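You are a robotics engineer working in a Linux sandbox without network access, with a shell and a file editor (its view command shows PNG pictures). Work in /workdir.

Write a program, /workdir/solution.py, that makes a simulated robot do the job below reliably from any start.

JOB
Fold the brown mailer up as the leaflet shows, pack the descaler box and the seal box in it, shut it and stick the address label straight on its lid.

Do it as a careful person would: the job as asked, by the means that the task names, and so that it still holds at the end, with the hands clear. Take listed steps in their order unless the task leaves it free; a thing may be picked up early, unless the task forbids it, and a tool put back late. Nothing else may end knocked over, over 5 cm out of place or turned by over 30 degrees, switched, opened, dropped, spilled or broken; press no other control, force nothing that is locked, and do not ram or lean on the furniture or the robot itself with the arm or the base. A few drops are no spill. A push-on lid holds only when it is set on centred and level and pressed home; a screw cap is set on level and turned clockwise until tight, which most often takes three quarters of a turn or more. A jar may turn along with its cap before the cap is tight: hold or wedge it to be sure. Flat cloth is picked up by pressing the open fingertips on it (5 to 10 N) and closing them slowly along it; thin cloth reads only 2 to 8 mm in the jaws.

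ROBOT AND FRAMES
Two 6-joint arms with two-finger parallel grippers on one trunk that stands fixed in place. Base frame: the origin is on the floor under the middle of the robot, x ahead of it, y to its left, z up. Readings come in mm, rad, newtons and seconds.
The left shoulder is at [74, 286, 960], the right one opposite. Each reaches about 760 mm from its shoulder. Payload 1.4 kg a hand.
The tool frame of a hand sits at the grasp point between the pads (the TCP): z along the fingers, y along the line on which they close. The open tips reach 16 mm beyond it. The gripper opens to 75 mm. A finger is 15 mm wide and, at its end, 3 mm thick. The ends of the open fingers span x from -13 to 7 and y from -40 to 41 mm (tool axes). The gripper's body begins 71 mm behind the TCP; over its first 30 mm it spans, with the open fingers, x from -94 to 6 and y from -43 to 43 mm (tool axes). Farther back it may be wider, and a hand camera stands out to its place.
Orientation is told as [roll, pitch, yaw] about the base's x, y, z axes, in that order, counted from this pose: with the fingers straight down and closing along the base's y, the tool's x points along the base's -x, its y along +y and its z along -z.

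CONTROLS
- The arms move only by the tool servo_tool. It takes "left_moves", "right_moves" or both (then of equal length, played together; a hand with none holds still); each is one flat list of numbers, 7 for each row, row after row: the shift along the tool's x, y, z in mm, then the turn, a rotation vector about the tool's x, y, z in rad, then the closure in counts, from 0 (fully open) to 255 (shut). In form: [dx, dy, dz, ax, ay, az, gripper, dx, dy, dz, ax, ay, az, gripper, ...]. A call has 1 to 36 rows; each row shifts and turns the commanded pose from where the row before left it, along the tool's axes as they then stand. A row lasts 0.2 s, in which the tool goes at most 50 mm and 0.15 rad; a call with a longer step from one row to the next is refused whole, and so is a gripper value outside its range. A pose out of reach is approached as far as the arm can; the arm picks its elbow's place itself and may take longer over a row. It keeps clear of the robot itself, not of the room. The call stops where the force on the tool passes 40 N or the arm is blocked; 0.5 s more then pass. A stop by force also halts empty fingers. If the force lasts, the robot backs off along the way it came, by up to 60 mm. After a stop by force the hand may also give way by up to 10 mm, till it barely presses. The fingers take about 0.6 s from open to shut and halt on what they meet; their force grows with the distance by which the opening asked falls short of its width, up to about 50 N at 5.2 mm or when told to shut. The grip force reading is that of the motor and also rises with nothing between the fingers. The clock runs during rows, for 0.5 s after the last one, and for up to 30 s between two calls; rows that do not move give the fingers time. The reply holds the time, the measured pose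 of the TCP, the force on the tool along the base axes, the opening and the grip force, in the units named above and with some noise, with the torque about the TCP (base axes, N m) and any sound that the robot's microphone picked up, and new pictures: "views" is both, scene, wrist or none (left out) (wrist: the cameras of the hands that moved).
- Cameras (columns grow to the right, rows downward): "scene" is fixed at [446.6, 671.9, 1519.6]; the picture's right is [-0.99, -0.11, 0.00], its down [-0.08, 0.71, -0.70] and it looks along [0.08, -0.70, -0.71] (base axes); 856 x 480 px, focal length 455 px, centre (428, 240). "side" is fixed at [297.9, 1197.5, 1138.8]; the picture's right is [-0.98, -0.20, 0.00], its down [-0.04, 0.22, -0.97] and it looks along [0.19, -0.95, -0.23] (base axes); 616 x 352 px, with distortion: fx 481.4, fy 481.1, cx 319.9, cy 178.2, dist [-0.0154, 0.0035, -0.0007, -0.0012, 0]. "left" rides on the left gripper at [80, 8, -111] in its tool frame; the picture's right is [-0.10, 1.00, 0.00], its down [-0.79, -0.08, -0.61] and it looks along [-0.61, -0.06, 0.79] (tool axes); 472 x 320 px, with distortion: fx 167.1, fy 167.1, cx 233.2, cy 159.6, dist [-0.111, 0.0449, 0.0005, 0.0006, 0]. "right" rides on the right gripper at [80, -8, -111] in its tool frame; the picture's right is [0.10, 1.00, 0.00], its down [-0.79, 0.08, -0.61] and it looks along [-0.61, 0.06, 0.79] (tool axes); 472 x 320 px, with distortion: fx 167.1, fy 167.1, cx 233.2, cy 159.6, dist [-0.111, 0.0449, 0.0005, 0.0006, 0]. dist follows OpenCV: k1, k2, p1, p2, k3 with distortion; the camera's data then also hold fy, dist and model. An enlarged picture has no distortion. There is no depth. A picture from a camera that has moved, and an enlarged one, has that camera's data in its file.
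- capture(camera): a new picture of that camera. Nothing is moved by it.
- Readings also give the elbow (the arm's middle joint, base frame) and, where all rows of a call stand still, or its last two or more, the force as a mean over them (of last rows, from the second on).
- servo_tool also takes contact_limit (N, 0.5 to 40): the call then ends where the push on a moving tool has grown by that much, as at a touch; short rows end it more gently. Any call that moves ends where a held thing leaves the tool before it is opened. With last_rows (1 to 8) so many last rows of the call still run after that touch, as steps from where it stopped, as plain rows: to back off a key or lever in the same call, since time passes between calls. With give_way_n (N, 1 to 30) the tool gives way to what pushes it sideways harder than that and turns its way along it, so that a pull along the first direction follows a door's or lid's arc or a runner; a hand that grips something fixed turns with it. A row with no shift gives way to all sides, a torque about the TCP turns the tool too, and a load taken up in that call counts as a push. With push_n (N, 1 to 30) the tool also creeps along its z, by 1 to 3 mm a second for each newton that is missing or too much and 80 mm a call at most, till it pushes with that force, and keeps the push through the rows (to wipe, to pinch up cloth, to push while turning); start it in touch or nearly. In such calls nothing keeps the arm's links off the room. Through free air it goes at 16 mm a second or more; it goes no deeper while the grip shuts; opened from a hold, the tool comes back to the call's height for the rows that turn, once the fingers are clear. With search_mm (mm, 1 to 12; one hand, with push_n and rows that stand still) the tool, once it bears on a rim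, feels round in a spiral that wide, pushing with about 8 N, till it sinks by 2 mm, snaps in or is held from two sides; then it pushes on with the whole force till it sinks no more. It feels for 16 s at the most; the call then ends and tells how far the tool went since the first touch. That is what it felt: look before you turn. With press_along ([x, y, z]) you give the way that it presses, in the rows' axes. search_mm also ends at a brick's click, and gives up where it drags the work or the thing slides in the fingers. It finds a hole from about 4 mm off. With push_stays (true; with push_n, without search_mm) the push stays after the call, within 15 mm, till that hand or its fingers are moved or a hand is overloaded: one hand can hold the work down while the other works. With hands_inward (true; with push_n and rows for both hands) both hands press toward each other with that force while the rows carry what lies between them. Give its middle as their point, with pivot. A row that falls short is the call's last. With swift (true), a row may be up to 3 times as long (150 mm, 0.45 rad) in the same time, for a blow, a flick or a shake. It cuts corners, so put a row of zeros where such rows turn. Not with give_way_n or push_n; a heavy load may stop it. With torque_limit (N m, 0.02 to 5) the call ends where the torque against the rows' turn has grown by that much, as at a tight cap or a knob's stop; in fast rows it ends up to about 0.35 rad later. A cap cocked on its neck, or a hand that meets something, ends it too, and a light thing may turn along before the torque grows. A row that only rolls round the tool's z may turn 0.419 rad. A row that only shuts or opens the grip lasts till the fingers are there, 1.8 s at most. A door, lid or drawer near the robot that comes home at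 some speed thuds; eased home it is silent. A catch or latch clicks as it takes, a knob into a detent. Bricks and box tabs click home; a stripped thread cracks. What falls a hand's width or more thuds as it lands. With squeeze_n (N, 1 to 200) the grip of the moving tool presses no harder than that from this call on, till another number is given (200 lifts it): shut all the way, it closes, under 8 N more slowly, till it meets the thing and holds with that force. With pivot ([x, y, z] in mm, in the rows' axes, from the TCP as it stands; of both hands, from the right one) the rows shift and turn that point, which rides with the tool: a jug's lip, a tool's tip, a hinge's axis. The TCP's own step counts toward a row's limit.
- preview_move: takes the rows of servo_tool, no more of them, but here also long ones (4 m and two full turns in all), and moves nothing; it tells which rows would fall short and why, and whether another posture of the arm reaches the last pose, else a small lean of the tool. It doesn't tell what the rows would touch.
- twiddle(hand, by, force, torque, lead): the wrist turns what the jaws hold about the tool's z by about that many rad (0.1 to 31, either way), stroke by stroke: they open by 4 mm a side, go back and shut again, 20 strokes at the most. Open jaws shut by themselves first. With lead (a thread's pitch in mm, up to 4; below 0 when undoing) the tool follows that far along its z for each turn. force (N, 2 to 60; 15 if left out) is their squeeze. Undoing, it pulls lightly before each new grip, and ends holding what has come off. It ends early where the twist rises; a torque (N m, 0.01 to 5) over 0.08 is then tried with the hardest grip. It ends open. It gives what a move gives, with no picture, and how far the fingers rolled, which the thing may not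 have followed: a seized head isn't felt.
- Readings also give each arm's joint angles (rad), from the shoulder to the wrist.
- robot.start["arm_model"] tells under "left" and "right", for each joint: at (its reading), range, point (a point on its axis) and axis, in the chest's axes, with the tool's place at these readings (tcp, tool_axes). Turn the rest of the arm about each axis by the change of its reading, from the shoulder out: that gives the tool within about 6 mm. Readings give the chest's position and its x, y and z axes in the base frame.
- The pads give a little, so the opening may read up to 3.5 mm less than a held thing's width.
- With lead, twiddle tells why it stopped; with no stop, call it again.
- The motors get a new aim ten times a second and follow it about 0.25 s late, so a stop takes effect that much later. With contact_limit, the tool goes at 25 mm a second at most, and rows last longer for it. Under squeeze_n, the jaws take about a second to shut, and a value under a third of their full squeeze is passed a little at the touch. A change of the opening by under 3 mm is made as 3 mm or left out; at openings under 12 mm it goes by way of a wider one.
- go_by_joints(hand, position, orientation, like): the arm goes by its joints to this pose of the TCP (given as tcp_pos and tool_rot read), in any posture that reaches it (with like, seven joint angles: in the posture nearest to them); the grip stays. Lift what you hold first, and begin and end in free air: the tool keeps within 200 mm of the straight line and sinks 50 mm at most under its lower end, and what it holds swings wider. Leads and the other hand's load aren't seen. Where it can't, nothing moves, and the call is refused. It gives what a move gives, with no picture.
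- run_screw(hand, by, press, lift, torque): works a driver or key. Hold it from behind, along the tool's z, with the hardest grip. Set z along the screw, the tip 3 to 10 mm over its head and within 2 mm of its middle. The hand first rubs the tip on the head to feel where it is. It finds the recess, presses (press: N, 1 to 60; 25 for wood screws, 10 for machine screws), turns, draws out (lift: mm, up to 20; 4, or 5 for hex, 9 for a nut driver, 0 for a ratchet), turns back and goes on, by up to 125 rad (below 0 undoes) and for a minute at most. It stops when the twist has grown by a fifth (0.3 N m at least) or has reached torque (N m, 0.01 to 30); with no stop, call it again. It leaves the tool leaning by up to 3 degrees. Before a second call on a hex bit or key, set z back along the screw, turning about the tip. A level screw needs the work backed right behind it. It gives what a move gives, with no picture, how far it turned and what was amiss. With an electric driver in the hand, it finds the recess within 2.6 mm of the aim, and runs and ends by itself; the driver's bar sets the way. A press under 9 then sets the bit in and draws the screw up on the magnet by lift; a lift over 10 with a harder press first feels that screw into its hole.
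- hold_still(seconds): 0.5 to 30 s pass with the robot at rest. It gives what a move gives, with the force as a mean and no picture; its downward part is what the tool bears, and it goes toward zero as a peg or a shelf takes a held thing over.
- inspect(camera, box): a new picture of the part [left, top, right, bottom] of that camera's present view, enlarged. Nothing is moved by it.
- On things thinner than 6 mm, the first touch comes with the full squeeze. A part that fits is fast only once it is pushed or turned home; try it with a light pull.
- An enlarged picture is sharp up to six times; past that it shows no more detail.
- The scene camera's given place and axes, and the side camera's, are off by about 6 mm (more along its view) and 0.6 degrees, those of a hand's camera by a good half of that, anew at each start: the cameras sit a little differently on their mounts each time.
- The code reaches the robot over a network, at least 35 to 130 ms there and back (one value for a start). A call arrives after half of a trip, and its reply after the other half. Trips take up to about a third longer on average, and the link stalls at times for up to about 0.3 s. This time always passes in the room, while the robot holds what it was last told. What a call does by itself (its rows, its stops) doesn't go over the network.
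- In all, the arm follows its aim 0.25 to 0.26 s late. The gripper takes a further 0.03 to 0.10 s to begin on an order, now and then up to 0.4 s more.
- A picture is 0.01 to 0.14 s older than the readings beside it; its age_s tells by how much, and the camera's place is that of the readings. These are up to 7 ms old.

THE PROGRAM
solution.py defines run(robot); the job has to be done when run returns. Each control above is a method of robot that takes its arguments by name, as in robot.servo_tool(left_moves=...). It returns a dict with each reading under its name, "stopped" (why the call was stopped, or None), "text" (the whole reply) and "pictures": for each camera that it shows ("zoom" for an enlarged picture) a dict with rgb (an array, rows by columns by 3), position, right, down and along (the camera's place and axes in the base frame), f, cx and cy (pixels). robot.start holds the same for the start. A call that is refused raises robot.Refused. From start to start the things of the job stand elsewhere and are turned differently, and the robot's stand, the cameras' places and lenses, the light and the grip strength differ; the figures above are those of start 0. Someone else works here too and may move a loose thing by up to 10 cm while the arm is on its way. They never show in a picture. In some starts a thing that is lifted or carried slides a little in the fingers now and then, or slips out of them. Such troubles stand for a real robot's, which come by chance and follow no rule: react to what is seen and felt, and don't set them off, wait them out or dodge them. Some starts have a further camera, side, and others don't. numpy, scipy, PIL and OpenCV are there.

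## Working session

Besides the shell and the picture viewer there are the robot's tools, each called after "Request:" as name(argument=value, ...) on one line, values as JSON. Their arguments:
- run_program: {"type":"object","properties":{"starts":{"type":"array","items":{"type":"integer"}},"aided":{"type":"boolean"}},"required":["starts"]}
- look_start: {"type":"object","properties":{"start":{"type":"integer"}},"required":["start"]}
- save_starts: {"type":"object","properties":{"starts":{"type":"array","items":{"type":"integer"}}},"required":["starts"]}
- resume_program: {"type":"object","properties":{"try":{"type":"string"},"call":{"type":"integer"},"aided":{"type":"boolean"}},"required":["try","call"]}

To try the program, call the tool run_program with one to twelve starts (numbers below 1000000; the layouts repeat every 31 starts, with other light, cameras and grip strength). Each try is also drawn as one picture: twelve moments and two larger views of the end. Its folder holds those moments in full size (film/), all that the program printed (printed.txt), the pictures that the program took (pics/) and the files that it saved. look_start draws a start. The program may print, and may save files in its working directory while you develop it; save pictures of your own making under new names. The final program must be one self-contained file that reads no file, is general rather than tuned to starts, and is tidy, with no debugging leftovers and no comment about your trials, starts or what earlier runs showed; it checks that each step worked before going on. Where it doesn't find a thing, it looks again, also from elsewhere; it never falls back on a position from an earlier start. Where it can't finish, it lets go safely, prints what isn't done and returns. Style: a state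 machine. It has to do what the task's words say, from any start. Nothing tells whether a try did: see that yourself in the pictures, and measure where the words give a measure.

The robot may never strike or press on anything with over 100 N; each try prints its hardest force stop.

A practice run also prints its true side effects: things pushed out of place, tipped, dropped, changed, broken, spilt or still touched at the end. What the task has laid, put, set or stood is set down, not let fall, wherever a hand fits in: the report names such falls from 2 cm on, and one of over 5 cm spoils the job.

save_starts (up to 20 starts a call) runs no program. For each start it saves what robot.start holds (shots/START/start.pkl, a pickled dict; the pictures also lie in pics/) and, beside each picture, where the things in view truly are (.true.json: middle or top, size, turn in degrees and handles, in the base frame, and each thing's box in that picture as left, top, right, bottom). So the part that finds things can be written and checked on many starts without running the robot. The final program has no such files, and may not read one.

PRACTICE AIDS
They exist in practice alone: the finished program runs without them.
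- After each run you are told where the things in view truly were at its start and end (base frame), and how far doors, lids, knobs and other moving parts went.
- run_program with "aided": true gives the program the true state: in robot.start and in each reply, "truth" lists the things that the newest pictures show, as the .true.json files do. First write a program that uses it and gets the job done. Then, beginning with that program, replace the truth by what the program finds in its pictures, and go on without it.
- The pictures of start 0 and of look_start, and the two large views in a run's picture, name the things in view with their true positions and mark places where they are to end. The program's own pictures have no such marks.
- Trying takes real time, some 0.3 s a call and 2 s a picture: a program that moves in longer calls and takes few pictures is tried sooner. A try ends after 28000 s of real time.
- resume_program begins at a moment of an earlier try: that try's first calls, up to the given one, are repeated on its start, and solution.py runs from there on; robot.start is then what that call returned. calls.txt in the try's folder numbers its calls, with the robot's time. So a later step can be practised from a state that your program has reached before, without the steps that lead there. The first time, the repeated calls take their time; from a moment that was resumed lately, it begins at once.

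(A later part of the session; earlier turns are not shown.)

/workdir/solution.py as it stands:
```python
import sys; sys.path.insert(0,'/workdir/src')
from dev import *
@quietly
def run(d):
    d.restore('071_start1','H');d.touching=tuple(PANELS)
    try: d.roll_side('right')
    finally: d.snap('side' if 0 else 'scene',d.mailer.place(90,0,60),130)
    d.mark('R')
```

```bash
cd /workdir; cat src/job.py src/dev.py
```

```text
from skills import *

# ---------------------------------------------------------------- the job

TURNING_SPOT = vec(395, 280, TABLE)
WALL_SPOT = Frame(410, 235, 10)
HOLD_DOWN = 18.0
EAR_KNOTS = (-36, 40, 100, 150)
EAR_STROKES = {  # where a right ear is touched; at each knot, the fingers' lean along u and v and where their flat side faces
    "back": ((141, 96), ((-54, 20, 276), (-47, 25, 268), (-46, 42, 233), (-54, 55, 214))),
    "front": ((136, -98), ((-46, 3, 249), (-46, 12, 249), (-46, 45, 249), (-62, 30, 249))),
}
WING_STROKE = (  # the angles of a right wing and of the lid, which gives; the fingers' lean along u and v; where their flat side faces
    (-5, 0, -54, 20, 276), (45, 10, -52, 30, 260), (100, 0, -50, 48, 228), (140, -12, -44, 52, 222), (172, -25, -40, 50, 222))
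ROLL = (  # the inner and the outer fingertip, and the force, each outward and upward
    ((180, 88), (207, 72), (0, 0)), ((150, 105), (187, 77), (-1, 0)), ((105, 120), (150, 73), (-1.5, 0)),
    ((63, 108), (116, 55), (-2, -1.5)), ((45, 85), (99, 40), (-2, -3)), ((42, 64), (99, 38), (-1, -2.5)),
    ((48, 40), (99, 30), (-1, -2)), ((54, 20), (99, 20), (-1, -2)), ((56, 8), (99, 9), (-1, -2)))


class Job(Skills):
    def find_blank(self):
        self.park("left", "right")
        place, score = find_blank(self.eyes.scene_view().camera)
        if score < 0.45:
            raise Trouble("the flat mailer was not found")
        self.mailer = Mailer(place)

    def slide_blank(self, target):
        self.pin("left", self.mailer.place(0, 0, CARD), tool_axes(-Z, -X), force=6)
        self.drag("left", target)
        self.lift_off("left")

    def turn_blank(self, yaw, spot, way):
        """The right hand pins the middle of the floor and the left one pushes a spot of the blank's edge round it."""
        hands, place = self.hands, self.mailer.place
        outward = unit((place.origin - SHOULDER["right"]) * [1, 1, 0])
        self.pin("right", place(0, 0, CARD), tool_axes(1.1 * outward - Z, np.cross(outward, Z)), force=6)

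        def on_edge(frame, off=0.0, force=0.0):
            point, push = frame(spot - off * way), frame.axes @ way
            away = (point - SHOULDER["left"]) * [1, 1, 0]
            axes = tool_axes(unit(away) * np.clip((np.linalg.norm(away) - 380) / 350, 0, 1) - Z, -away)
            goal = touching(point, axes, -Z, force=3)
            return goal.shifted(-push * (push @ axes @ (touching(point, axes, push).at - goal.at)), force=goal.force + force * push)

        self.pin("left", on_edge(place, 10).point, on_edge(place, 10).axes, force=3)
        frames = [Frame(*place.origin[:2], angle) for angle in np.linspace(place.yaw, yaw, 2 + int(abs(yaw - place.yaw) / 8))]
        hands.move(speed=80, left=[on_edge(frame, force=3) for frame in frames])
        hands.settle("left", pressed=[Z], within=3)
        self.show("turned", "left", "right")
        self.lift_off("left")
        self.lift_off("right")
        self.mailer.place = frames[-1]

    def place_blank(self):
        if self.mailer.place.yaw < -60:
            self.turn_blank(-48, vec(-205, 57, 0), -V)
            self.look(drift=20)
        self.turn_blank(WALL_SPOT.yaw, vec(83, 265, 0), -U)
        self.look(drift=20)
        self.park("right")
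        self.slide_blank(WALL_SPOT.origin)
        self.look(drift=20)

    def wall_pusher(self, panel, across, radius, lean, gap=0.0):
        """The goals in which a fingertip pushes a wall over; its lean and its distance from the crease go by the angle."""
        def pushing(angle, force=0.0, off=0.0):
            spot = across, PANELS[panel][2][1] * (HALF_DEPTH + radius(angle))
            goal = self.pushing(panel, spot, self.mailer.place.axes @ lean(angle), angle, gap, off, -Z if gap else None)
            return goal.but(force=force * unit(goal.force)) if force else goal

        return pushing

    def crush(self, wall, degrees, **forces):
        """Presses a folded-over wall down till the left fingertip shows that it has come to an angle."""
        arm, (_, hinge, outward, _) = self.hands["left"], PANELS[wall]
        for share in (0.55, 0.8, 0.95) + (1,) * 12:
            try:
                self.hands.press(dwell=2, **{**forces, "left": share * forces["left"]})
            except Trouble:
                forces["left"] = 0.9 * forces["left"]
            tip = self.mailer.place.local(arm.point(arm.goal.at)) - vec(*hinge, CARD)
            angle = np.degrees(np.arctan2(tip[2], tip @ outward))
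            self.show(f"press {share} {tip.round()} {angle:.0f}", *forces)
            if angle > degrees - 2:
                return
        raise Trouble(f"the {wall} wall's crease did not give")

    def raise_back_wall(self):
        hands, place = self.hands, self.mailer.place
        self.swing("left", Goal(place(0, FLAP_EDGE, 90), place.axes @ leaning(0, -5, -U), OPEN))
        self.pin("right", place(0, 2, CARD), place.axes @ leaning(36, 28, -U), force=11)
        hands.move(right=hands["right"].goal.but(force=place.axes @ vec(0, 1.5, -11)))
        self.scoop("left", "back", (0, FLAP_EDGE), place.axes @ leaning(0, -5, -U), 44, 4.5, curl=0.04)
        self.mailer.angles.update(lid=12)
        self.look({"flap": 10, "lid": 15, "back": 5})
        place = self.mailer.place

        def wedge(radius, degrees, askew, lean, force=(0, 0, 0)):
            along, up = polar(degrees)
            return Goal(place(0, HALF_DEPTH + radius * along, radius * up), place.axes @ about(Z, askew) @ leaning(0, -lean, -U), force=place.axes @ force)

        hands.move(left=[wedge(280, 30, 20, 20), wedge(265, 6, 25, 42), wedge(255, 2, 25, 45), wedge(205, 3, 22, 50),
                         wedge(185, 20, 18, 52), wedge(165, 48, 10, 55)])
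        hands.move(speed=100, left=[wedge(110, 38, 5, 58), wedge(82, 12, 0, 58)])
        hands.settle("left", within=2)
        hands.move(speed=60, left=[wedge(70, 3, 0, 58, (0, 0, -1)), wedge(50, 3, 0, 58, (0, -2, -1))])
        pushing = self.wall_pusher("back", 0, lambda angle: np.interp(angle, (100, 130), (52, 60)),
                                   lambda angle: leaning(0, -np.interp(angle, (110, 135, 150), (58, 46, 22)), -U))
        for angle, force in ((20, 4), (45, 4), (75, 4), (100, 5), (120, 7), (135, 9)):
            hands.track("left", [pushing(angle, force)])
            self.show(f"push {angle}", "left")
        hands.press(left=place.axes @ vec(0, -2.5, -9))
        self.lift_off("right", place.axes @ vec(-20, -130, 70))
        self.park("right")
        self.show("unpinned", "left")
        hands.move(left=hands["left"].goal.but(axes=pushing(150).axes))
        self.crush("back", 163, left=place.axes @ vec(0, -7.5, -30))
        hands.move(speed=100, left=[pushing(150, 10), pushing(135, 3)] + [pushing(angle, off=2) for angle in (115, 90, 70)])
        self.lift_off("left", place.axes @ vec(0, 75, 0))
        self.mailer.angles.update({"back": 88, "lid": -15, "left back ear": -30, "right back ear": -30})
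        self.mailer.place = place.moved(*-15 * place.axes[:2, 1], 0)
        self.look({"back": 15, "lid": 20, "flap": 10, "left back ear": 20, "right back ear": 20}, 15)

    def raise_front_wall(self):
        hands, place = self.hands, self.mailer.place
        axes, flap = place.axes, self.mailer.poses()["flap"][0]
        grip = self.mailer.gripping("flap", (0, 268), 0.5 * U, 50)
        self.swing("left", grip.shifted(75 * flap[:, 1]))
        hands.settle("left", within=2)
        hands.move(left=grip)
        self.close_on("left", grip, squeeze=25)
        shift = vec(0, 295 - place.origin[1], 0)
        self.mailer.place = place = place.moved(*shift[:2], 0)
        down = grip.shifted(shift, gap=0)
        hands.move(speed=80, left=[grip.shifted(10 * Z, gap=0), down.turned(place(-120, 0, 0), about(axes[:, 1], -10)).shifted(6 * Z)])
        hands.settle("left", within=3)
        self.show("lifted", "left")

        def wedge(v):
            return touching(place(-24, v, 1), axes @ leaning(8, 58, -U), -Z, OPEN)

        self.swing("right", wedge(-145).shifted(70 * Z))
        hands.move(right=wedge(-142).shifted(2 * Z))
        hands.settle("right", within=2)
        hands.move(speed=60, right=wedge(-102).but(force=axes @ vec(0, 1, -1)))
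        self.show("under", "right")
        hands.move(speed=60, left=down)
        hands["left"].holding = False
        hands.move(dwell=3, left=down.but(gap=50))
        hands.move(left=down.shifted(70 * flap[:, 1], gap=50))
        self.look({"front": 10, "back": 5, "lid": 5}, 15)
        place = self.mailer.place
        self.pin("left", place(28, 13, CARD), place.axes @ leaning(0, 4, -U), force=18, above=150)
        self.show("pinned", "left", "right")

        lifting = self.wall_pusher("front", -24, lambda angle: 50, lambda angle: leaning(np.interp(angle, (40, 120), (8, 32)), 58, -U), OPEN)
        for angle in (25, 45, 65, 85, 102):
            hands.track("right", [lifting(angle, 3.6 + angle / 60)])
            self.show(f"lift {angle}", "right")
        pushing = self.wall_pusher("front", -24, lambda angle: 53,
                                   lambda angle: leaning(np.interp(angle, (40, 120), (8, 32)), np.interp(angle, (70, 130), (58, 45)), -U))
        back = -45 * pushing(50).axes[:, 2]
        hands["right"].trim = np.zeros(6)
        hands.move(right=[lifting(75, 2), lifting(50, off=3), lifting(50, off=3).shifted(back)])
        hands.move(dwell=2, right=pushing(50, off=3).shifted(back))
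        hands.move(right=pushing(50, off=6))
        hands.settle("right", within=2)
        self.show("again", "right")
        for angle, force in ((70, 2), (90, 4), (110, 5.5), (130, 6.5), (140, 9)):
            hands.track("right", [pushing(angle, force)])
            self.show(f"push {angle}", "right")
        hands.press(right=place.axes @ vec(0, 2, -9))
        self.lift_off("left", 60 * Z)
        pressing = self.wall_pusher("front", 40, lambda angle: 57, lambda angle: leaning(0, 0, -U))
        hands.move(left=pressing(137, off=10))
        hands.settle("left", within=1.5)
        hands.move(speed=60, left=pressing(139).but(force=-5 * Z))
        self.crush("front", 158, left=place.axes @ vec(0, 5, -25), right=place.axes @ vec(0, 2, -9))
        hands.move(speed=100, left=[pressing(150, 6), pressing(135, off=10)], right=[pushing(150), pushing(136).but(force=place.axes @ vec(0, 1, -5))])
        hands.move(left=pressing(135, off=10).shifted(120 * Z + 30 * place.axes[:, 1]))
        hands.move(speed=80, right=[pushing(angle, off=2) for angle in (130, 110, 90, 75)])
        self.lift_off("right", place.axes @ vec(-20, -30, 90))
        self.mailer.angles.update({"front": 85, "left front ear": -10, "right front ear": -10})
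        self.look({"front": 15, "back": 10, "lid": 10, "left front ear": 15, "right front ear": 15}, 15)

    def close_on(self, side, goal, least=1.2, squeeze=40):
        self.hands.move(dwell=5, options={"squeeze_n": squeeze}, **{side: goal.but(gap=0)})
        if self.hands[side].gap < least:
            raise Trouble(f"the {side} hand closed on nothing")
        self.hands[side].holding = True

    def grip_wall(self, side, panel, spot, skew):
        """Takes a standing wall between the fingers, which come down along it."""
        hands, goal = self.hands, self.mailer.gripping(panel, spot, skew, 36)
        up = self.mailer.poses()[panel][0] @ PANELS[panel][2]
        self.swing(side, goal.shifted(85 * up))
        hands.move(speed=100, **{side: goal.shifted(48 * up)})
        hands.settle(side, within=1.5)
        hands.move(speed=80, **{side: goal})
        hands.settle(side, within=1.5)
        self.close_on(side, goal)

    def bend(self, side, panel, degrees):
        """Folds the panel that a hand holds to an angle."""
        goal, (_, hinge, outward, _) = self.hands[side].goal, PANELS[panel]
        centre, crease = self.mailer.point(panel, *hinge), self.mailer.poses()[panel][0] @ np.cross(outward, Z)
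        self.hands.move(speed=60, **{side: [goal.turned(centre, about(crease, (degrees - self.mailer.angles[panel]) * t)) for t in (0.5, 1)]})
        self.mailer.angles[panel] = degrees

    def carry(self, side, target, lift=5.0, helped=False):
        """The hand that holds the mailer lifts it a little and sets it down in another place; the other may go along."""
        hands, place = self.hands, self.mailer.place
        goals = {side: hands[side].goal.but(force=(0, 0, 0))}
        if helped:
            goals[OTHER[side]] = hands[OTHER[side]].goal
        shift, turn = target.origin - place.origin, target.yaw - place.yaw
        places = [place.moved(*shift[:2] * t, turn * t).raised(lift) for t in np.linspace(0, 1, 2 + int(abs(turn) / 15))]
        self.mailer.place = target
        hands.move(speed=100, turn=30, **{hand: [goal.carried(place, there) for there in places] for hand, goal in goals.items()})
        hands.settle(side, within=1.5)
        goals[side] = goals[side].but(force=-HOLD_DOWN * Z)
        hands.move(speed=40, **{hand: goal.carried(place, target) for hand, goal in goals.items()})

    def fold_ear(self, side, wall, most=150):
        """Sweeps an ear round with the closed fingertips, so far that it springs back to about square."""
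        hands, s, ear = self.hands, SIGN[side], f"{side} {wall} ear"
        (u, v), leans = EAR_STROKES[wall]

        def pushing(angle, off=0.0):
            along_u, along_v, facing = (np.interp(angle, EAR_KNOTS, values) for values in zip(*leans))
            axes = self.mailer.place.axes @ leaning(s * along_u, along_v, vec(*polar(facing), 0) * [s, 1, 1])
            return self.pushing(ear, (s * u, v - (angle - 60) / 20 * (wall == "back")), axes, angle, off=off)

        self.follow()
        start = self.mailer.angles[ear]
        ready = pushing(start, 14)
        self.swing(side, ready.shifted(-70 * ready.axes[:, 2] + 15 * Z))
        hands.move(speed=100, **{side: ready.shifted(-35 * ready.axes[:, 2])})
        hands.settle(side, within=2)
        hands.move(speed=100, **{side: ready})
        self.show("ready", side)
        for angles in np.array_split(np.linspace(start, most, 14), 5):
            self.follow()
            hands.move(speed=70, **{side: [pushing(angle) for angle in angles]})
            hands[side].correct(gain=0.5)
            self.show(f"ear {angles[-1]:.0f}", side)
        hands.settle(side, within=1.5, tries=2)
        self.show("most", side)
        hands.move(speed=80, **{side: [pushing(angle, 2) for angle in (most - 15, 105, 85)]})
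        self.lift_off(side, -70 * hands[side].goal.axes[:, 2])
        self.mailer.angles[ear] = 0.54 * most

    def raise_side(self, side, target=None):
        """Scoops up a side's inner wall, grips it, and draws the outer wall up by it while the mailer slides to the target."""
        hands, holder, s = self.hands, OTHER[side], SIGN[side]
        self.follow()
        down, place, skew, inner = hands[holder].goal, self.mailer.place, 0.65 * V, f"{side} inner"

        def folded(outer, rolled):
< truncated lines 262-280 >
...=60, **{side: on_edge(30, 60), holder: down})
        for angle, gap in ((30, 60), (45, 50), (60, 40), (68, 30)):
            hands.track(side, [on_edge(angle, gap)])
            self.show(f"scooped {angle}", side, holder)

        def pulling(outer, rolled, gap=0.0, force=0.0):
            state = folded(outer, rolled)
            return state.gripping(inner, (214 * s, -8), skew, gap).but(force=force * state.poses()[f"{side} outer"][0][:, 2])

        self.follow()
        hands.track(side, [pulling(5, 57, 26)])
        hands.settle(side, within=2)
        self.show("round", side)
        self.close_on(side, pulling(5, 57))
        self.show("gripped", side)
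        hands[side].trim = np.zeros(6)
        hands.move(speed=60, **{side: [pulling(20, 48, force=1.5), pulling(35, 38, force=2)]})
        self.show("pulled", side, holder)
        if target:
            self.carry(holder, target, helped=True)
            self.show("carried", side, holder)
        for outer, rolled in ((55, 25), (75, 12), (88, 2), (96, -4)):
            self.follow()
            hands.move(speed=60, **{side: pulling(outer, rolled, force=1.5 + outer / 60)})
            turn = folded(outer, rolled).poses()[f"{side} outer"][0]
            hands[side].correct([turn[:, 0], turn[:, 1]], gain=0.6)
            self.show(f"outer {outer}", side, holder)
        hands[side].trim = np.zeros(6)
        hands.move(speed=80, **{side: [pulling(75, 12, force=1), pulling(55, 25)]})
        hands[side].holding = False
        hands.move(dwell=2, **{side: pulling(55, 25, 40)})
        hands.move(**{side: pulling(55, 25, 40).shifted(50 * Z)})
        self.mailer = folded(48, 22)

    def straddling(self, side, inner, outer, force=(0, 0)):
        """The goal with the fingers across a side wall; each tip, and the force, is given outward and upward."""
        s, place = SIGN[side], self.mailer.place
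        span = np.subtract(outer, inner)
        axes = place.axes @ about(V, s * np.degrees(np.arctan2(-span[1], span[0]))) @ leaning(0, 33, -V)
        gap = np.linalg.norm(span)
        at = TIP - Y * gap / 2 * np.sign(axes[:, 1] @ place.axes[:, 0] * s)
        return Goal(place(s * inner[0], 4, inner[1]), axes, gap, at, place.axes @ vec(s * force[0], 0, force[1]))

    def roll_side(self, side):
        """One finger holds the outer wall up while the other rolls the inner wall over and down; a pinch drives its tabs home."""
        hands, outward = self.hands, SIGN[side] * self.mailer.place.axes[:, 0]
        hands.heard = ""
        start = self.straddling(side, (205, 80), (232, 67))
        self.swing(side, start.shifted(60 * Z))
        hands.move(**{side: start})
        hands.settle(side, within=2)
        for inner, outer, force in ROLL:
            hands.track(side, [self.straddling(side, inner, outer, force)], pressed=[outward] if outer[0] < 100 else ())
            self.show(f"roll {inner}", side)
        hands.settle(side, pressed=[outward], within=1.5, tries=2)
        self.show("low", side)
        for inner in (65, 74, 82):
            hands.move(speed=40, dwell=1, options={"squeeze_n": 30}, **{side: self.straddling(side, (inner, 8), (99, 8 + (99 - inner) / 20), (-1, -1))})
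            self.show(f"close {inner}", side)
        hands.move(dwell=5, **{side: self.straddling(side, (94, 8), (95, 8.03)).but(gap=0)})
        self.show("pinched", side, OTHER[side])
        place, tip = self.mailer.place, hands[side].point()
        self.mailer.place = place.moved(*(place.local(tip)[0] - SIGN[side] * 95.3) * place.axes[:2, 0], 0)
        self.note_hold(*self.held[:2])
        self.seat_tabs(side)
        self.mailer.angles.update({f"{side} {part}": 90 for part in ("outer", "rim", "inner", "front ear", "back ear")})

    def seat_tabs(self, side):
        """The palm presses on the rim, and the fingertips pinch the wall's foot and ease off, till the tabs click into their slots."""
        hands, place = self.hands, self.mailer.place
        seat = Goal(place(SIGN[side] * 94.5, 28, 10), place.axes @ leaning(0, 45, -V), 15)
        hands.move(dwell=2, **{side: hands[side].goal.but(gap=15, force=(0, 0, 0))})
        hands.move(speed=60, **{side: seat.shifted(10 * Z)})
        hands.settle(side, within=1.5, tries=2)
        self.show("over", side)
        for force in (6, 10, 14):
            for gap in (15, 0, 13):
                hands.move(speed=60, dwell=5, options={"squeeze_n": 15}, **{side: seat.but(gap=gap, force=-force * Z)})
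                self.show(f"palm {force} {gap} {place.local(hands[side].point()).round()}", side)
                if hands.heard.count("click") >= 2:
                    return self.let_go(side, 30, 60 * Z)
        raise Trouble(f"the {side} tabs did not click")

    def hold_side(self, side):
        """Takes a rolled wall between the fingers and presses it on the table."""
        hands, place, s = self.hands, self.mailer.place, SIGN[side]
        grip = Goal(place(s * 95, -10, 25), place.axes @ leaning(0, 36, -V), 34)
        hands.move(dwell=2, **{side: grip.shifted(58 * Z)})
        hands.settle(side, within=1.5)
        hands.move(speed=80, **{side: grip})
        hands.settle(side, within=1.5)
        self.close_on(side, grip)
        self.note_hold(side, vec(s * 95, 0, 0))

    def let_go(self, side, gap=36, way=70 * Z):
        arm = self.hands[side]
        free = Goal(*arm.pose(), 0, np.zeros(3))
        arm.trim, arm.holding = np.zeros(6), False
        self.hands.move(speed=80, **{side: free})
        self.hands.move(dwell=2, **{side: free.but(gap=gap)})
        self.hands.move(**{side: free.shifted(way, gap=gap)})

    def fold_wing(self, side, most=170):
        hands, s, wing, rest = self.hands, SIGN[side], f"{side} wing", self.mailer.angles["lid"]
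        knots, *columns = zip(*WING_STROKE)

        def pushing(angle, off=0.0):
            lid, along_u, along_v, facing = (np.interp(angle, knots, values) for values in columns)
            self.mailer.angles["lid"] = rest + lid
            axes = self.mailer.place.axes @ leaning(s * along_u, along_v, vec(*polar(facing), 0) * [s, 1, 1])
            return self.pushing(wing, (s * 121, 162), axes, angle, off=off)

        self.follow()
        ready = pushing(-5, 14)
        self.swing(side, ready.shifted(-70 * ready.axes[:, 2] + 15 * Z))
        hands.move(speed=100, **{side: ready.shifted(-35 * ready.axes[:, 2])})
        hands.settle(side, within=2)
        hands.move(speed=100, **{side: ready})
        self.show("ready", side)
        for angles in np.array_split(np.linspace(0, most, 16), 8):
            hands.move(speed=70, **{side: [pushing(angle) for angle in angles]})
            hands[side].correct(gain=0.5)
            self.show(f"wing {angles[-1]:.0f}", side)
        hands.settle(side, within=1.5, tries=2)
        self.show("most", side)
        hands.move(speed=80, **{side: [pushing(angle, 2) for angle in (most - 15, 130, 105, 85)]})
        self.lift_off(side, -70 * hands[side].goal.axes[:, 2])
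        self.mailer.angles.update({wing: 0.54 * most, "lid": rest - 10})

    def fold_flap(self, side):
        hands = self.hands
        spot, skew = (-30, 284), 0.35 * U

        def holding(lid, flap, gap=0.0, force=0.0):
            state = self.mailer.folded({"lid": lid, "flap": flap})
            return state.gripping("flap", spot, skew, gap).but(force=-force * state.poses()["lid"][0][:, 2])

        rest = self.mailer.angles["lid"]
        grip = holding(rest, 0, 56).but(axes=holding(0, 20).axes)
        self.swing(side, grip.shifted(50 * Z - 15 * grip.axes[:, 2]))
        hands.settle(side, within=2)
        hands.move(speed=80, **{side: grip})
        self.close_on(side, holding(rest, 15).but(axes=grip.axes), squeeze=25)
        self.show("gripped", side)
        for lid, flap in ((-20, 45), (-35, 75), (-45, 105), (-50, 128)):
            hands.track(side, [holding(lid, flap, force=2)])
            self.show(f"flap {lid} {flap}", side)
        hands[side].trim = np.zeros(6)
        hands.move(speed=80, **{side: [holding(-40, 95, force=1), holding(-27, 67)]})
        self.let_go(side, 30, -60 * hands[side].goal.axes[:, 2])
        self.mailer.angles.update(lid=-27, flap=67)

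    def form_tray(self):
        self.lift_off("left", 30 * Z)
        self.park("right")
        self.grip_wall("left", "front", (-62, -101), 0.43 * U)
        self.bend("left", "front", 90)
        self.note_hold("left", vec(-62, -61.5, 0))
        self.mark("G")
        self.carry("left", Frame(385, 285, -86))
        self.look({"back": 5, "lid": 5}, 8)
        self.fold_ear("right", "back")
        self.fold_ear("right", "front")
        self.mark("E")
        self.carry("left", Frame(400, 335, -86))
        self.look({}, 8)
        self.raise_side("right", Frame(395, 238, -78))
        self.look({"right outer": 10, "right rim": 10, "back": 5}, 8)
        self.mark("H")
        self.roll_side("right")
        self.mark("R")
        self.look({"lid": 5}, 8)
        self.hold_side("right")
        self.let_go("left", way=self.mailer.place.axes @ vec(-35, 0, 70))
        self.carry("right", Frame(410, 225, -84))
        self.look({"left front ear": 15, "left back ear": 15, "back": 5, "lid": 5}, 8)
        self.mark("G2")
        self.fold_ear("left", "back")
        self.fold_ear("left", "front")
        self.mark("E2")
        self.raise_side("left")
        self.look({"left outer": 10, "left rim": 10, "back": 5}, 8)
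        self.mark("H2")
        self.roll_side("left")
        self.lift_off("left", 100 * Z)
        self.park("left")
        self.look({"lid": 5}, 8)
        self.mark("P")
"""experiment helpers: a spying robot, checkpoints for resume, dry runs"""
import pickle,glob,os,sys,traceback,json
from job import *
np.set_printoptions(precision=1,suppress=True,linewidth=200)
SHORT={'front wall':'F','back wall':'B','right front ear':'rfe','left front ear':'lfe','right back ear':'rbe','left back ear':'lbe','right outer wall':'RO','left outer wall':'LO','right wall top':'RT','left wall top':'LT','right inner wall':'RI','left inner wall':'LI','lid':'LID','tuck flap':'TF','right lid wing':'rw','left lid wing':'lw'}
KNOWN={'stopped','text','time_s','pictures','truth','chest position','chest axes'}
class Spy:
    def __init__(s,robot): s.robot=robot;s.start=dict(robot.start);s.start['pictures']={'scene':pickle.load(open('/workdir/shots/0/start.pkl','rb'))['pictures']['scene'],**robot.start.get('pictures',{})};s.n=0;s.truth=robot.start.get('truth');s.Refused=robot.Refused;s.last=robot.start;s.log=[];s.known={}
    def __getattr__(s,name):
        def call(**k):
            r=getattr(s.robot,name)(**k);s.n+=1
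            if r.get('truth'): s.truth=r['truth'];s.known.update(s.things())
            if 'left_tcp_pos' in r:
                s.last=r;extra={k:v for k,v in r.items() if k not in KNOWN and not k.startswith(('left_','right_')) and 'joints allow' not in k}
                if extra: print('   #%d extra'%s.n,extra)
            s.log.append((s.n,name,s.angles(),r.get('time_s')))
            return r
        return call
    def things(s):
        t=s.truth;t=t['things'] if isinstance(t,dict) else t
        return {x['name']:x for x in t or []}
    def angles(s):
        now=s.things();th={**s.known,**now};m=th.get('brown mailer',{})
        return '%s y%d%s '%(','.join(str(int(v)) for v in m.get('centre',[])),m.get('yaw',0),' t%d'%m['tilt'] if m.get('tilt') else '')+' '.join('%s%s%d'%(SHORT.get(n[13:],n[13:]),'=' if n in now else '?',t['now']) for n,t in sorted(th.items()) if 'now' in t and abs(t['now'])>=1)
class Dev(Job):
    dry=False
    def __init__(s,robot):
        s.spy=Spy(robot);Job.__init__(s,s.spy)
    def show(s,tag,*sides):
        o='#%d %s'%(s.spy.n,tag);f=lambda v:','.join('%.0f'%x for x in v)
        for h in sides:
            a=s.hands[h];M=s.mailer.place.axes if s.mailer else np.eye(3);o+=' |%s e%s F%s'%(h[0],f(-a.miss()[:3]@M),f(a.push()@M))+' o%.0f'%np.linalg.norm(arm_points(h,a.aim)[0]-arm_points(h,a.joints)[0])+(' g%.1f'%a.gap if abs(a.gap-a.goal.gap)>1.5 else '')
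        print(o,'|',s.spy.angles())
    def seen(s,tag=''):
        m=s.mailer;print('   seen',tag,m.place.origin[:2],'%.1f'%m.place.yaw,' '.join('%s=%.0f'%(''.join(w[0] for w in n.split()) if ' ' in n else n,a) for n,a in m.angles.items() if abs(a)>=1))
    def look(s,*a,tag='',**k):
        if s.dry: return
        views,share,sure=Job.look(s,*a,**k);s.seen(tag+' q%.2f'%share+''.join(' ~%.0f'%v for v in sure.values()));s.overlay(views,'v');return views,share,sure
    def checkpoint(s,name):
        if s.dry: return
        st={k:v for k,v in vars(s).items() if k not in('spy','hands','eyes')}
        pickle.dump((s.spy.n,st,s.hands.arms,{k:v for k,v in vars(s.eyes).items() if k not in('hands','robot')}),open('cp_%s.pkl'%name,'wb'));print('checkpoint',name,'call',s.spy.n)
    def mark(s,name):
        s.show('MARK '+name);s.checkpoint(name);s.reached=name
    def restore(s,run,name):
        s.spy.n,st,s.hands.arms,ey=pickle.load(open(glob.glob('/workdir/runs/%s*/cp_%s.pkl'%(run,name))[0],'rb'));st.pop('dry',0);st.pop('touching',0);vars(s).update(st);vars(s.eyes).update(ey)
        if s.dry: s.spy.robot.set(s.hands.arms)
    def snap(s,cam='scene',centre=None,half=220):
        if s.dry: return
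        if cam in SIGN: return s.eyes.picture(cam)
        c=s.eyes.scene if cam=='scene' else s.cams.get(cam) or Camera(pickle.load(open('/workdir/shots/0/start.pkl','rb'))['pictures']['side'])
        P=s.mailer.place(0,0,50) if centre is None else centre;x,y=c.project(P);h=half/((P-c.position)@c.axes[:,2])*c.focal[0];H,W=c.image.shape[:2]
        s.spy.inspect(camera=cam,box=[int(max(0,x-h*1.3)),int(max(0,y-h)),int(min(W,x+h*1.3)),int(min(H,y+h))])
    def overlay(s,views,name):
        for i,v in enumerate(views):
            im=np.ascontiguousarray(np.uint8(v.camera.image[...,::-1]));k=2 if im.shape[1]<500 else 1;im=cv2.resize(im,None,fx=k,fy=k)
            for p in v.camera.project(s.mailer.edges()[0][::2]): cv2.circle(im,tuple(int(x) for x in np.clip((p+.5)*k,-9,5000)),0,(0,0,255),-1)
            cv2.imwrite('ov_%04d_%s%d.png'%(s.spy.n,name,i),im)
def experiment(f,quiet=False):
    def run(robot):
        d=Dev(robot);d.dry=getattr(robot,'dry',False) is True
        d.cams={k:Camera(v) for k,v in robot.start.get('pictures',{}).items() if k in('scene','side')}
        out=sys.stdout
        if quiet and not d.dry: sys.stdout=open('log.txt','w')
        try: f(d)
        except Trouble as e:
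            msg='TROUBLE %s %s'%(e,[l.strip().split(', line ')[-1] for l in traceback.format_exc().split('\n') if 'File' in l][1:-1]);print(msg)
            if sys.stdout is not out: print(msg,file=out)
            d.show('trouble','left','right');d.snap()
        finally:
            sys.stdout.flush();sys.stdout=out
            if quiet: print('reached',getattr(d,'reached',None))
            if not d.dry: pickle.dump(d.spy.log,open('log.pkl','wb'))
    return run
def quietly(f): return experiment(f,True)
```

```bash
cd /workdir; sed -n 255,285p src/job.py; cat lg.py mock.py; cat fit.py | head -80
```

```text
    def raise_side(self, side, target=None):
        """Scoops up a side's inner wall, grips it, and draws the outer wall up by it while the mailer slides to the target."""
        hands, holder, s = self.hands, OTHER[side], SIGN[side]
        self.follow()
        down, place, skew, inner = hands[holder].goal, self.mailer.place, 0.65 * V, f"{side} inner"

        def folded(outer, rolled):
            return self.mailer.folded({f"{side} outer": outer, f"{side} rim": rolled / 2, inner: rolled / 2})

        outward, axes = s * place.axes[:, 0], folded(8, 54).gripping(inner, (0, 0), skew).axes

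        def on_edge(angle, gap, off=0.0):
            along, up = polar(angle)
            force = min(1.6, angle / 15) * (along * Z - up * outward) - 1.5 * along * (along * outward + up * Z)
            return Goal(place(s * (164 + (66 + off) * along), -8, 14 - 4 * up + 66 * up), axes, gap,
                        vec(0, np.sign(axes[:, 1] @ outward) * gap / 2, 6), 0 * Z if off else force)

        self.swing(side, on_edge(0, 60, 14).shifted(60 * Z))
        rolled = self.mailer.angles[f"{holder} outer"] > 45
        lifted = place.raised(8, vec(-s * (HALF_WIDTH if rolled else SIDE_EDGE), 0, 0), about(V, -(2.2 if rolled else 1.5) * s))
        hands.move(speed=80, **{side: on_edge(0, 60, 14), holder: down.carried(place, lifted, force=Z)})
        hands.settle(side, within=2)
        self.show("beside", side, holder)
        hands.move(speed=40, **{side: [on_edge(0, 60), on_edge(14, 60)]})
        self.show("on edge", side, holder)
        hands.move(speed=60, **{side: on_edge(30, 60), holder: down})
        for angle, gap in ((30, 60), (45, 50), (60, 40), (68, 30)):
            hands.track(side, [on_edge(angle, gap)])
            self.show(f"scooped {angle}", side, holder)

        def pulling(outer, rolled, gap=0.0, force=0.0):
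"""python3 lg.py RUN FROM TO [keep-regex] : part of a try's log, short"""
import sys,re,glob
f=glob.glob('/workdir/runs/%s*/log.txt'%sys.argv[1])[0];a,b=int(sys.argv[2]),int(sys.argv[3]);keep=re.compile(sys.argv[4] if len(sys.argv)>4 else '.')
n=0
for l in open(f):
    m=re.match(r'#(\d+)',l);n=int(m[1]) if m else n
    if a<=n<=b and not l.startswith('checkpoint'):
        print(' '.join(w for w in l.split() if not re.match(r'^[A-Za-z]+[=?]-?\d+$',w) or (keep.match(w) and '?' not in w))[:210])
"""dry run: python3 mock.py START ; ideal arms, drawn pictures; reports clearances"""
import sys,glob,json,pickle,runpy,os; sys.path.insert(0,'/workdir/src')
import dev
from dev import *
class Mock:
    dry=True
    class Refused(Exception): pass
    def __init__(s,n):
        s.start=pickle.load(open(f'/workdir/shots/{n}/start.pkl','rb'));s.r=dict(s.start);s.k=0
        s.c={h:[*arm_points(h,Arm(h,s.r).joints)[:2],0] for h in SIGN};s.job=None
    def set(s,arms):
        s.c={h:[*arm_points(h,a.aim)[:2],255*(1-a.goal.gap/75)] for h,a in arms.items()}
    def out(s):
        for h,c in s.c.items():
            p,R=c[:2]
            if s.job and h in s.loaded: p,R,_=arm_points(h,s.loaded[h])
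            s.r[h+'_tcp_pos']=list(p);s.r[h+'_tool_rot']=list(Rotation.from_matrix(R*[-1,1,-1]).as_euler('xyz'));s.r[h+'_finger_gap']=75*(1-c[2]/255)
        return dict(s.r,stopped=None,text='')
    loaded={}
    def __getattr__(s,n): return lambda **k:s.out()
def play(self,steps,options):
    """ideal motion, with checks"""
    w={};job=JOB[0];job.spy.n+=1;self.heard='click, click'
    for goals in (dict(zip(steps,row)) for row in zip(*steps.values())):
        for h,g in goals.items():
            a=self[h];a.goal=g;a.trim=np.zeros(6);a.aim=a.aim_for(g);a.joints=a.joints_for(g);a.gap=max(g.gap,2.3)
            for q in(a.aim,a.joints):
                if joint_room(q)<.1: w[h+' reach']=min(w.get(h+' reach',(9,)),(round(joint_room(q),2),str(np.degrees(q).round())))
            if min(a.aim[4],np.pi-a.aim[4])<.2: w[h+' singular']=1
        def low(k,v,lim):
            if v<lim: w[k]=min(w.get(k,99),round(v))
        sp={h:arm_spheres(h,self[h].aim,self[h].gap) for h in SIGN};low('arms(aim)',gap_between(*sp.values()),5)
        for h in steps: low(h+' trunk',gap_to_trunk(sp[h]),0)
        sp={h:arm_spheres(h,self[h].joints,self[h].gap) for h in SIGN};low('arms',gap_between(*sp.values()),5)
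        for h in steps:
            g=goals[h];P=hand_points(g.gap)@g.axes.T+g.position;low(h+' table',min(P[:,2].min(),(sp[h][:29,2]-sp[h][:29,3]).min())-TABLE,-.5)
            low(h+' board',(np.hypot(np.maximum(sp[h][:,1]-20,0),np.maximum(sp[h][:,2]-830,0))-sp[h][:,3]).min() if getattr(job,'mind_board',True) else 9,0)
            if job.mailer:
                for name,(T,sh) in job.mailer.poses().items():
                    if name in getattr(job,'touching',()) or not any(abs(job.mailer.angles[k])>5 for k in chain(name)): continue
                    L=(sp[h][:,:3]-sh)@T;poly=np.float32(PANELS[name][3]);near=abs(L[:,2]-1.5)<sp[h][:,3]+1
                    for l,r in zip(L[near],sp[h][near,3]):
                        if r>11: low(h+' '+name,np.hypot(max(0,-cv2.pointPolygonTest(poly,(l[0],l[1]),True)),l[2]-1.5)-r-1.5,0)
    if w:
        f=[x for x in traceback.extract_stack() if x.filename.endswith(('job.py','solution.py','skills.py'))][-1];key=(f.name,f.lineno,tuple(w))
        if key not in SAID or os.environ.get('ALL'): print('MOCK',f.name,f.lineno,w,file=sys.stderr)
        SAID.add(key)
SAID=set()
def chain(n): return [] if n is None else [n]+chain(PANELS[n][0])
def hand_points(gap):
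    P=[(x,s*(gap/2+y),z) for s in(-1,1) for x,z,t in((7,16,3),(-7,16,3),(-22,-3,8),(-44,-23,15),(-64,-36,20),(-101,-47,25),(7,-50,25),(7,-70,27),(-94,-70,27)) for y in(0,t)]
    return np.array(P+[(x,y,z) for x in(-94,6) for y in(-43,43) for z in(-71,-101)]+[(x,y,z) for x in(70,105) for y in(-22,22) for z in(-100,-136)],float)
JOB=[]
if __name__=='__main__':
    Hands.play=play;Hands.settle=lambda *a,**k:None;Arm.correct=lambda *a,**k:None;Hands.wait=lambda *a,**k:None
    init=Dev.__init__
    def init2(s,r): init(s,r);JOB.append(s)
    Dev.__init__=init2;n=int(sys.argv[1]) if len(sys.argv)>1 else 0
    def fb(s): s.park('left','right');x,y,a=json.load(open('/workdir/truepose.json'))[n];s.mailer=Mailer(Frame(x,y,np.degrees(a)))
    Dev.find_blank=fb
    def cal(s):
        for h in SIGN:
            G=s.calibration_goals(h,11)
            for g in G: s.swing(h,g)
            s.park(h)
        s.misses=0
    Dev.calibrate=cal;Dev.crush=lambda *a,**k:None
    os.makedirs('/tmp/mock',exist_ok=True);os.chdir('/tmp/mock')
    if not os.environ.get('V'): sys.stdout=open('out.txt','w')
    try: runpy.run_path('/workdir/solution.py')['run'](Mock(n))
    finally:
        sys.stdout.flush();print('mock done',[l for l in open('out.txt') if 'TROUBLE' in l],file=sys.stderr)
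"""offline clearance model + orientation search"""
import sys; sys.path.insert(0,'/workdir/src')
from dev import *
from scipy.spatial import ConvexHull
import itertools
S0=pickle.load(open('/workdir/shots/0/start.pkl','rb'));ARM={h:Arm(h,S0) for h in SIGN}
PROF=[(16,-7,3),(-3,-22,9),(-23,-44,16),(-36,-64,20),(-47,-101,24),(-71,-101,27)]
FV=[np.array([(x,y,z) for z,xb,t in (a,b) for x in (7,xb) for y in (0,t)],float) for a,b in zip(PROF,PROF[1:])]
def box(x,y,z): return np.array(list(itertools.product(x,y,z)),float)
def cyl(x,r,z): return np.array([(x+r*np.cos(a),r*np.sin(a),k) for a in np.arange(8)*np.pi/4 for k in z])
BV=[box((-94,6),(-43,43),(-71,-101)),cyl(-43,31,(-101,-200)),box((0,80),(-10,10),(-108,-128)),box((72,107),(-22,22),(-100,-138))]
def eq(v): return np.unique(ConvexHull(v).equations.round(5),axis=0)
FE=[eq(v) for v in FV];BE=[eq(v) for v in BV]
def hand_sd(g,P,part=None):
    L=(P-g.position)@g.axes;F=L.copy();F[:,1]=abs(F[:,1])-g.gap/2
    d=[(F@e[:,:3].T+e[:,3]).max(1) for e in FE]+[(L@e[:,:3].T+e[:,3]).max(1) for e in BE]
    return np.min(d if part is None else [d[i] for i in part],0)
def hand_verts(g):
    F=np.vstack(FV)+[0,g.gap/2,0];return np.vstack([F,F*[1,-1,1]]+BV)@g.axes.T+g.position
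def dense(step=5.):
    o={};grid=np.mgrid[-240:240:step,-130:310:step].reshape(2,-1).T
    for n,(*_,c) in PANELS.items():
        e=EDGES[n][0];o[n]=np.vstack([e[:len(e)//2]+1.5*Z]+[vec(*p,1.5) for p in grid if cv2.pointPolygonTest(np.float32(c),p,False)>0])
    return o
DENSE=dense()
def cloud(m): return {n:DENSE[n]@T.T+s for n,(T,s) in m.poses().items()}
def jroom(h,g,a=None):
    a=a or ARM[h];q=a.joints_for(g);reach=511-np.sqrt(UPPER_ARM**2+FOREARM**2+2*UPPER_ARM*FOREARM*np.cos(q[2]-ELBOW_BEND))
    if reach<1: reach-=np.linalg.norm(a.goal_at(q).position-g.position)
    return min(reach*.7,np.degrees(min(joint_room(q),joint_room(a.aim_for(g)))))
def clear(h,g,cl,touch=(),other=None,board=True,arm=None):
    """clearances by name; for touched panels only the parts beyond the tips count"""
    a=arm or ARM[h];q=a.joints_for(g);o={'joint':jroom(h,g,a)};sp=arm_spheres(h,q,g.gap);V_=hand_verts(g)
    far=np.linalg.norm(V_-g.position,axis=1)>np.hypot(g.gap/2+10,30)
    o['table']=min(V_[far,2].min(),(sp[:22,2]-sp[:22,3]).min())-TABLE;o['trunk']=gap_to_trunk(sp)+15
    if board: o['board']=(np.hypot(np.maximum(sp[:,1]-22,0),np.maximum(sp[:,2]-830,0))-sp[:,3]).min()
    for n,P in cl.items():
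        if P[:,2].max()<TABLE+5: continue
        near=P[np.linalg.norm(P-g.position,axis=1)<260]
        if n in touch: near=near[np.linalg.norm(near-g.point,axis=1)>20]
        d=hand_sd(g,near).min()-1.5 if len(near) else 99
        o[n]=min(d*3+6 if n in touch else d,(np.linalg.norm(P[::6,None]-sp[None,:22,:3],axis=2)-sp[:22,3]).min())
    if other is not None: o['arms']=gap_between(sp,arm_spheres(OTHER[h],ARM[OTHER[h]].joints_for(other),other.gap))+8
    return o
def worst(o,n=3): return ' '.join('%s=%.0f'%kv for kv in sorted(o.items(),key=lambda kv:kv[1])[:n])
def ori(lu,lv,az): return leaning(lu,lv,vec(*polar(az),0))
def search(h,make,m,touch=(),other=None,lus=range(-60,61,15),lvs=range(-60,61,15),azs=range(0,360,30),top=6,board=True,states=None):
    """make(axes,state)->goal ; states: list of mailers"""
    states=states or [m];cls=[cloud(s) for s in states];res=[]
    for lu,lv,az in itertools.product(lus,lvs,azs):
        gs=[make(s.place.axes@ori(lu,lv,az),s) for s in states]
        if min(jroom(h,g) for g in gs)<3: continue
        o={}
        for g,cl in zip(gs,cls):
            for k,v in clear(h,g,cl,touch,other,board).items(): o[k]=min(o.get(k,999),v)
            if min(o.values())<-8: break
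        res.append((min(o.values())+.05*sum(min(v,30) for v in sorted(o.values())[:4]),(lu,lv,az),o))
    for s,k,o in sorted(res,key=lambda r:-r[0])[:top]: print('  ',k,worst(o,4))
def but(m,**a): return Mailer(m.place,{**m.angles,**{k.replace('_',' '):v for k,v in a.items()}})
def push(m,panel,spot,axes,gap=0,finger=None,off=0):
    T,s=m.poses()[panel];return touching(T@vec(*spot,-off)+s,axes,T[:,2],gap,2,finger)
def tune(score,x0,steps,n=1500,seed=0):
    """random search; score(x)->(value,info)"""
    r=np.random.default_rng(seed);x=np.array(x0,float);b=score(x)
    for i in range(n):
        y=x+r.normal(size=len(x))*steps*(r.random(len(x))<.4)*(1-.8*i/n);s=score(y)
        if s[0]>b[0]: x,b=y,s
    return x,b
def soft(o,k=3.): v=np.array(list(o.values()),float);return -k*np.log(np.exp(-np.minimum(v,60)/k).sum())
```

```bash
cd /workdir; ls runs | tail -20
```

```text
058_start0
059_start0
060_start0
061_start0
062_start0
063_start0
064_start0
065_start0
066_start0
067_start0
068_start0
069_start0
070_start0
071_start1
071_start2
071_start3
071_start4
071_start5
071_start6
072_start1
```

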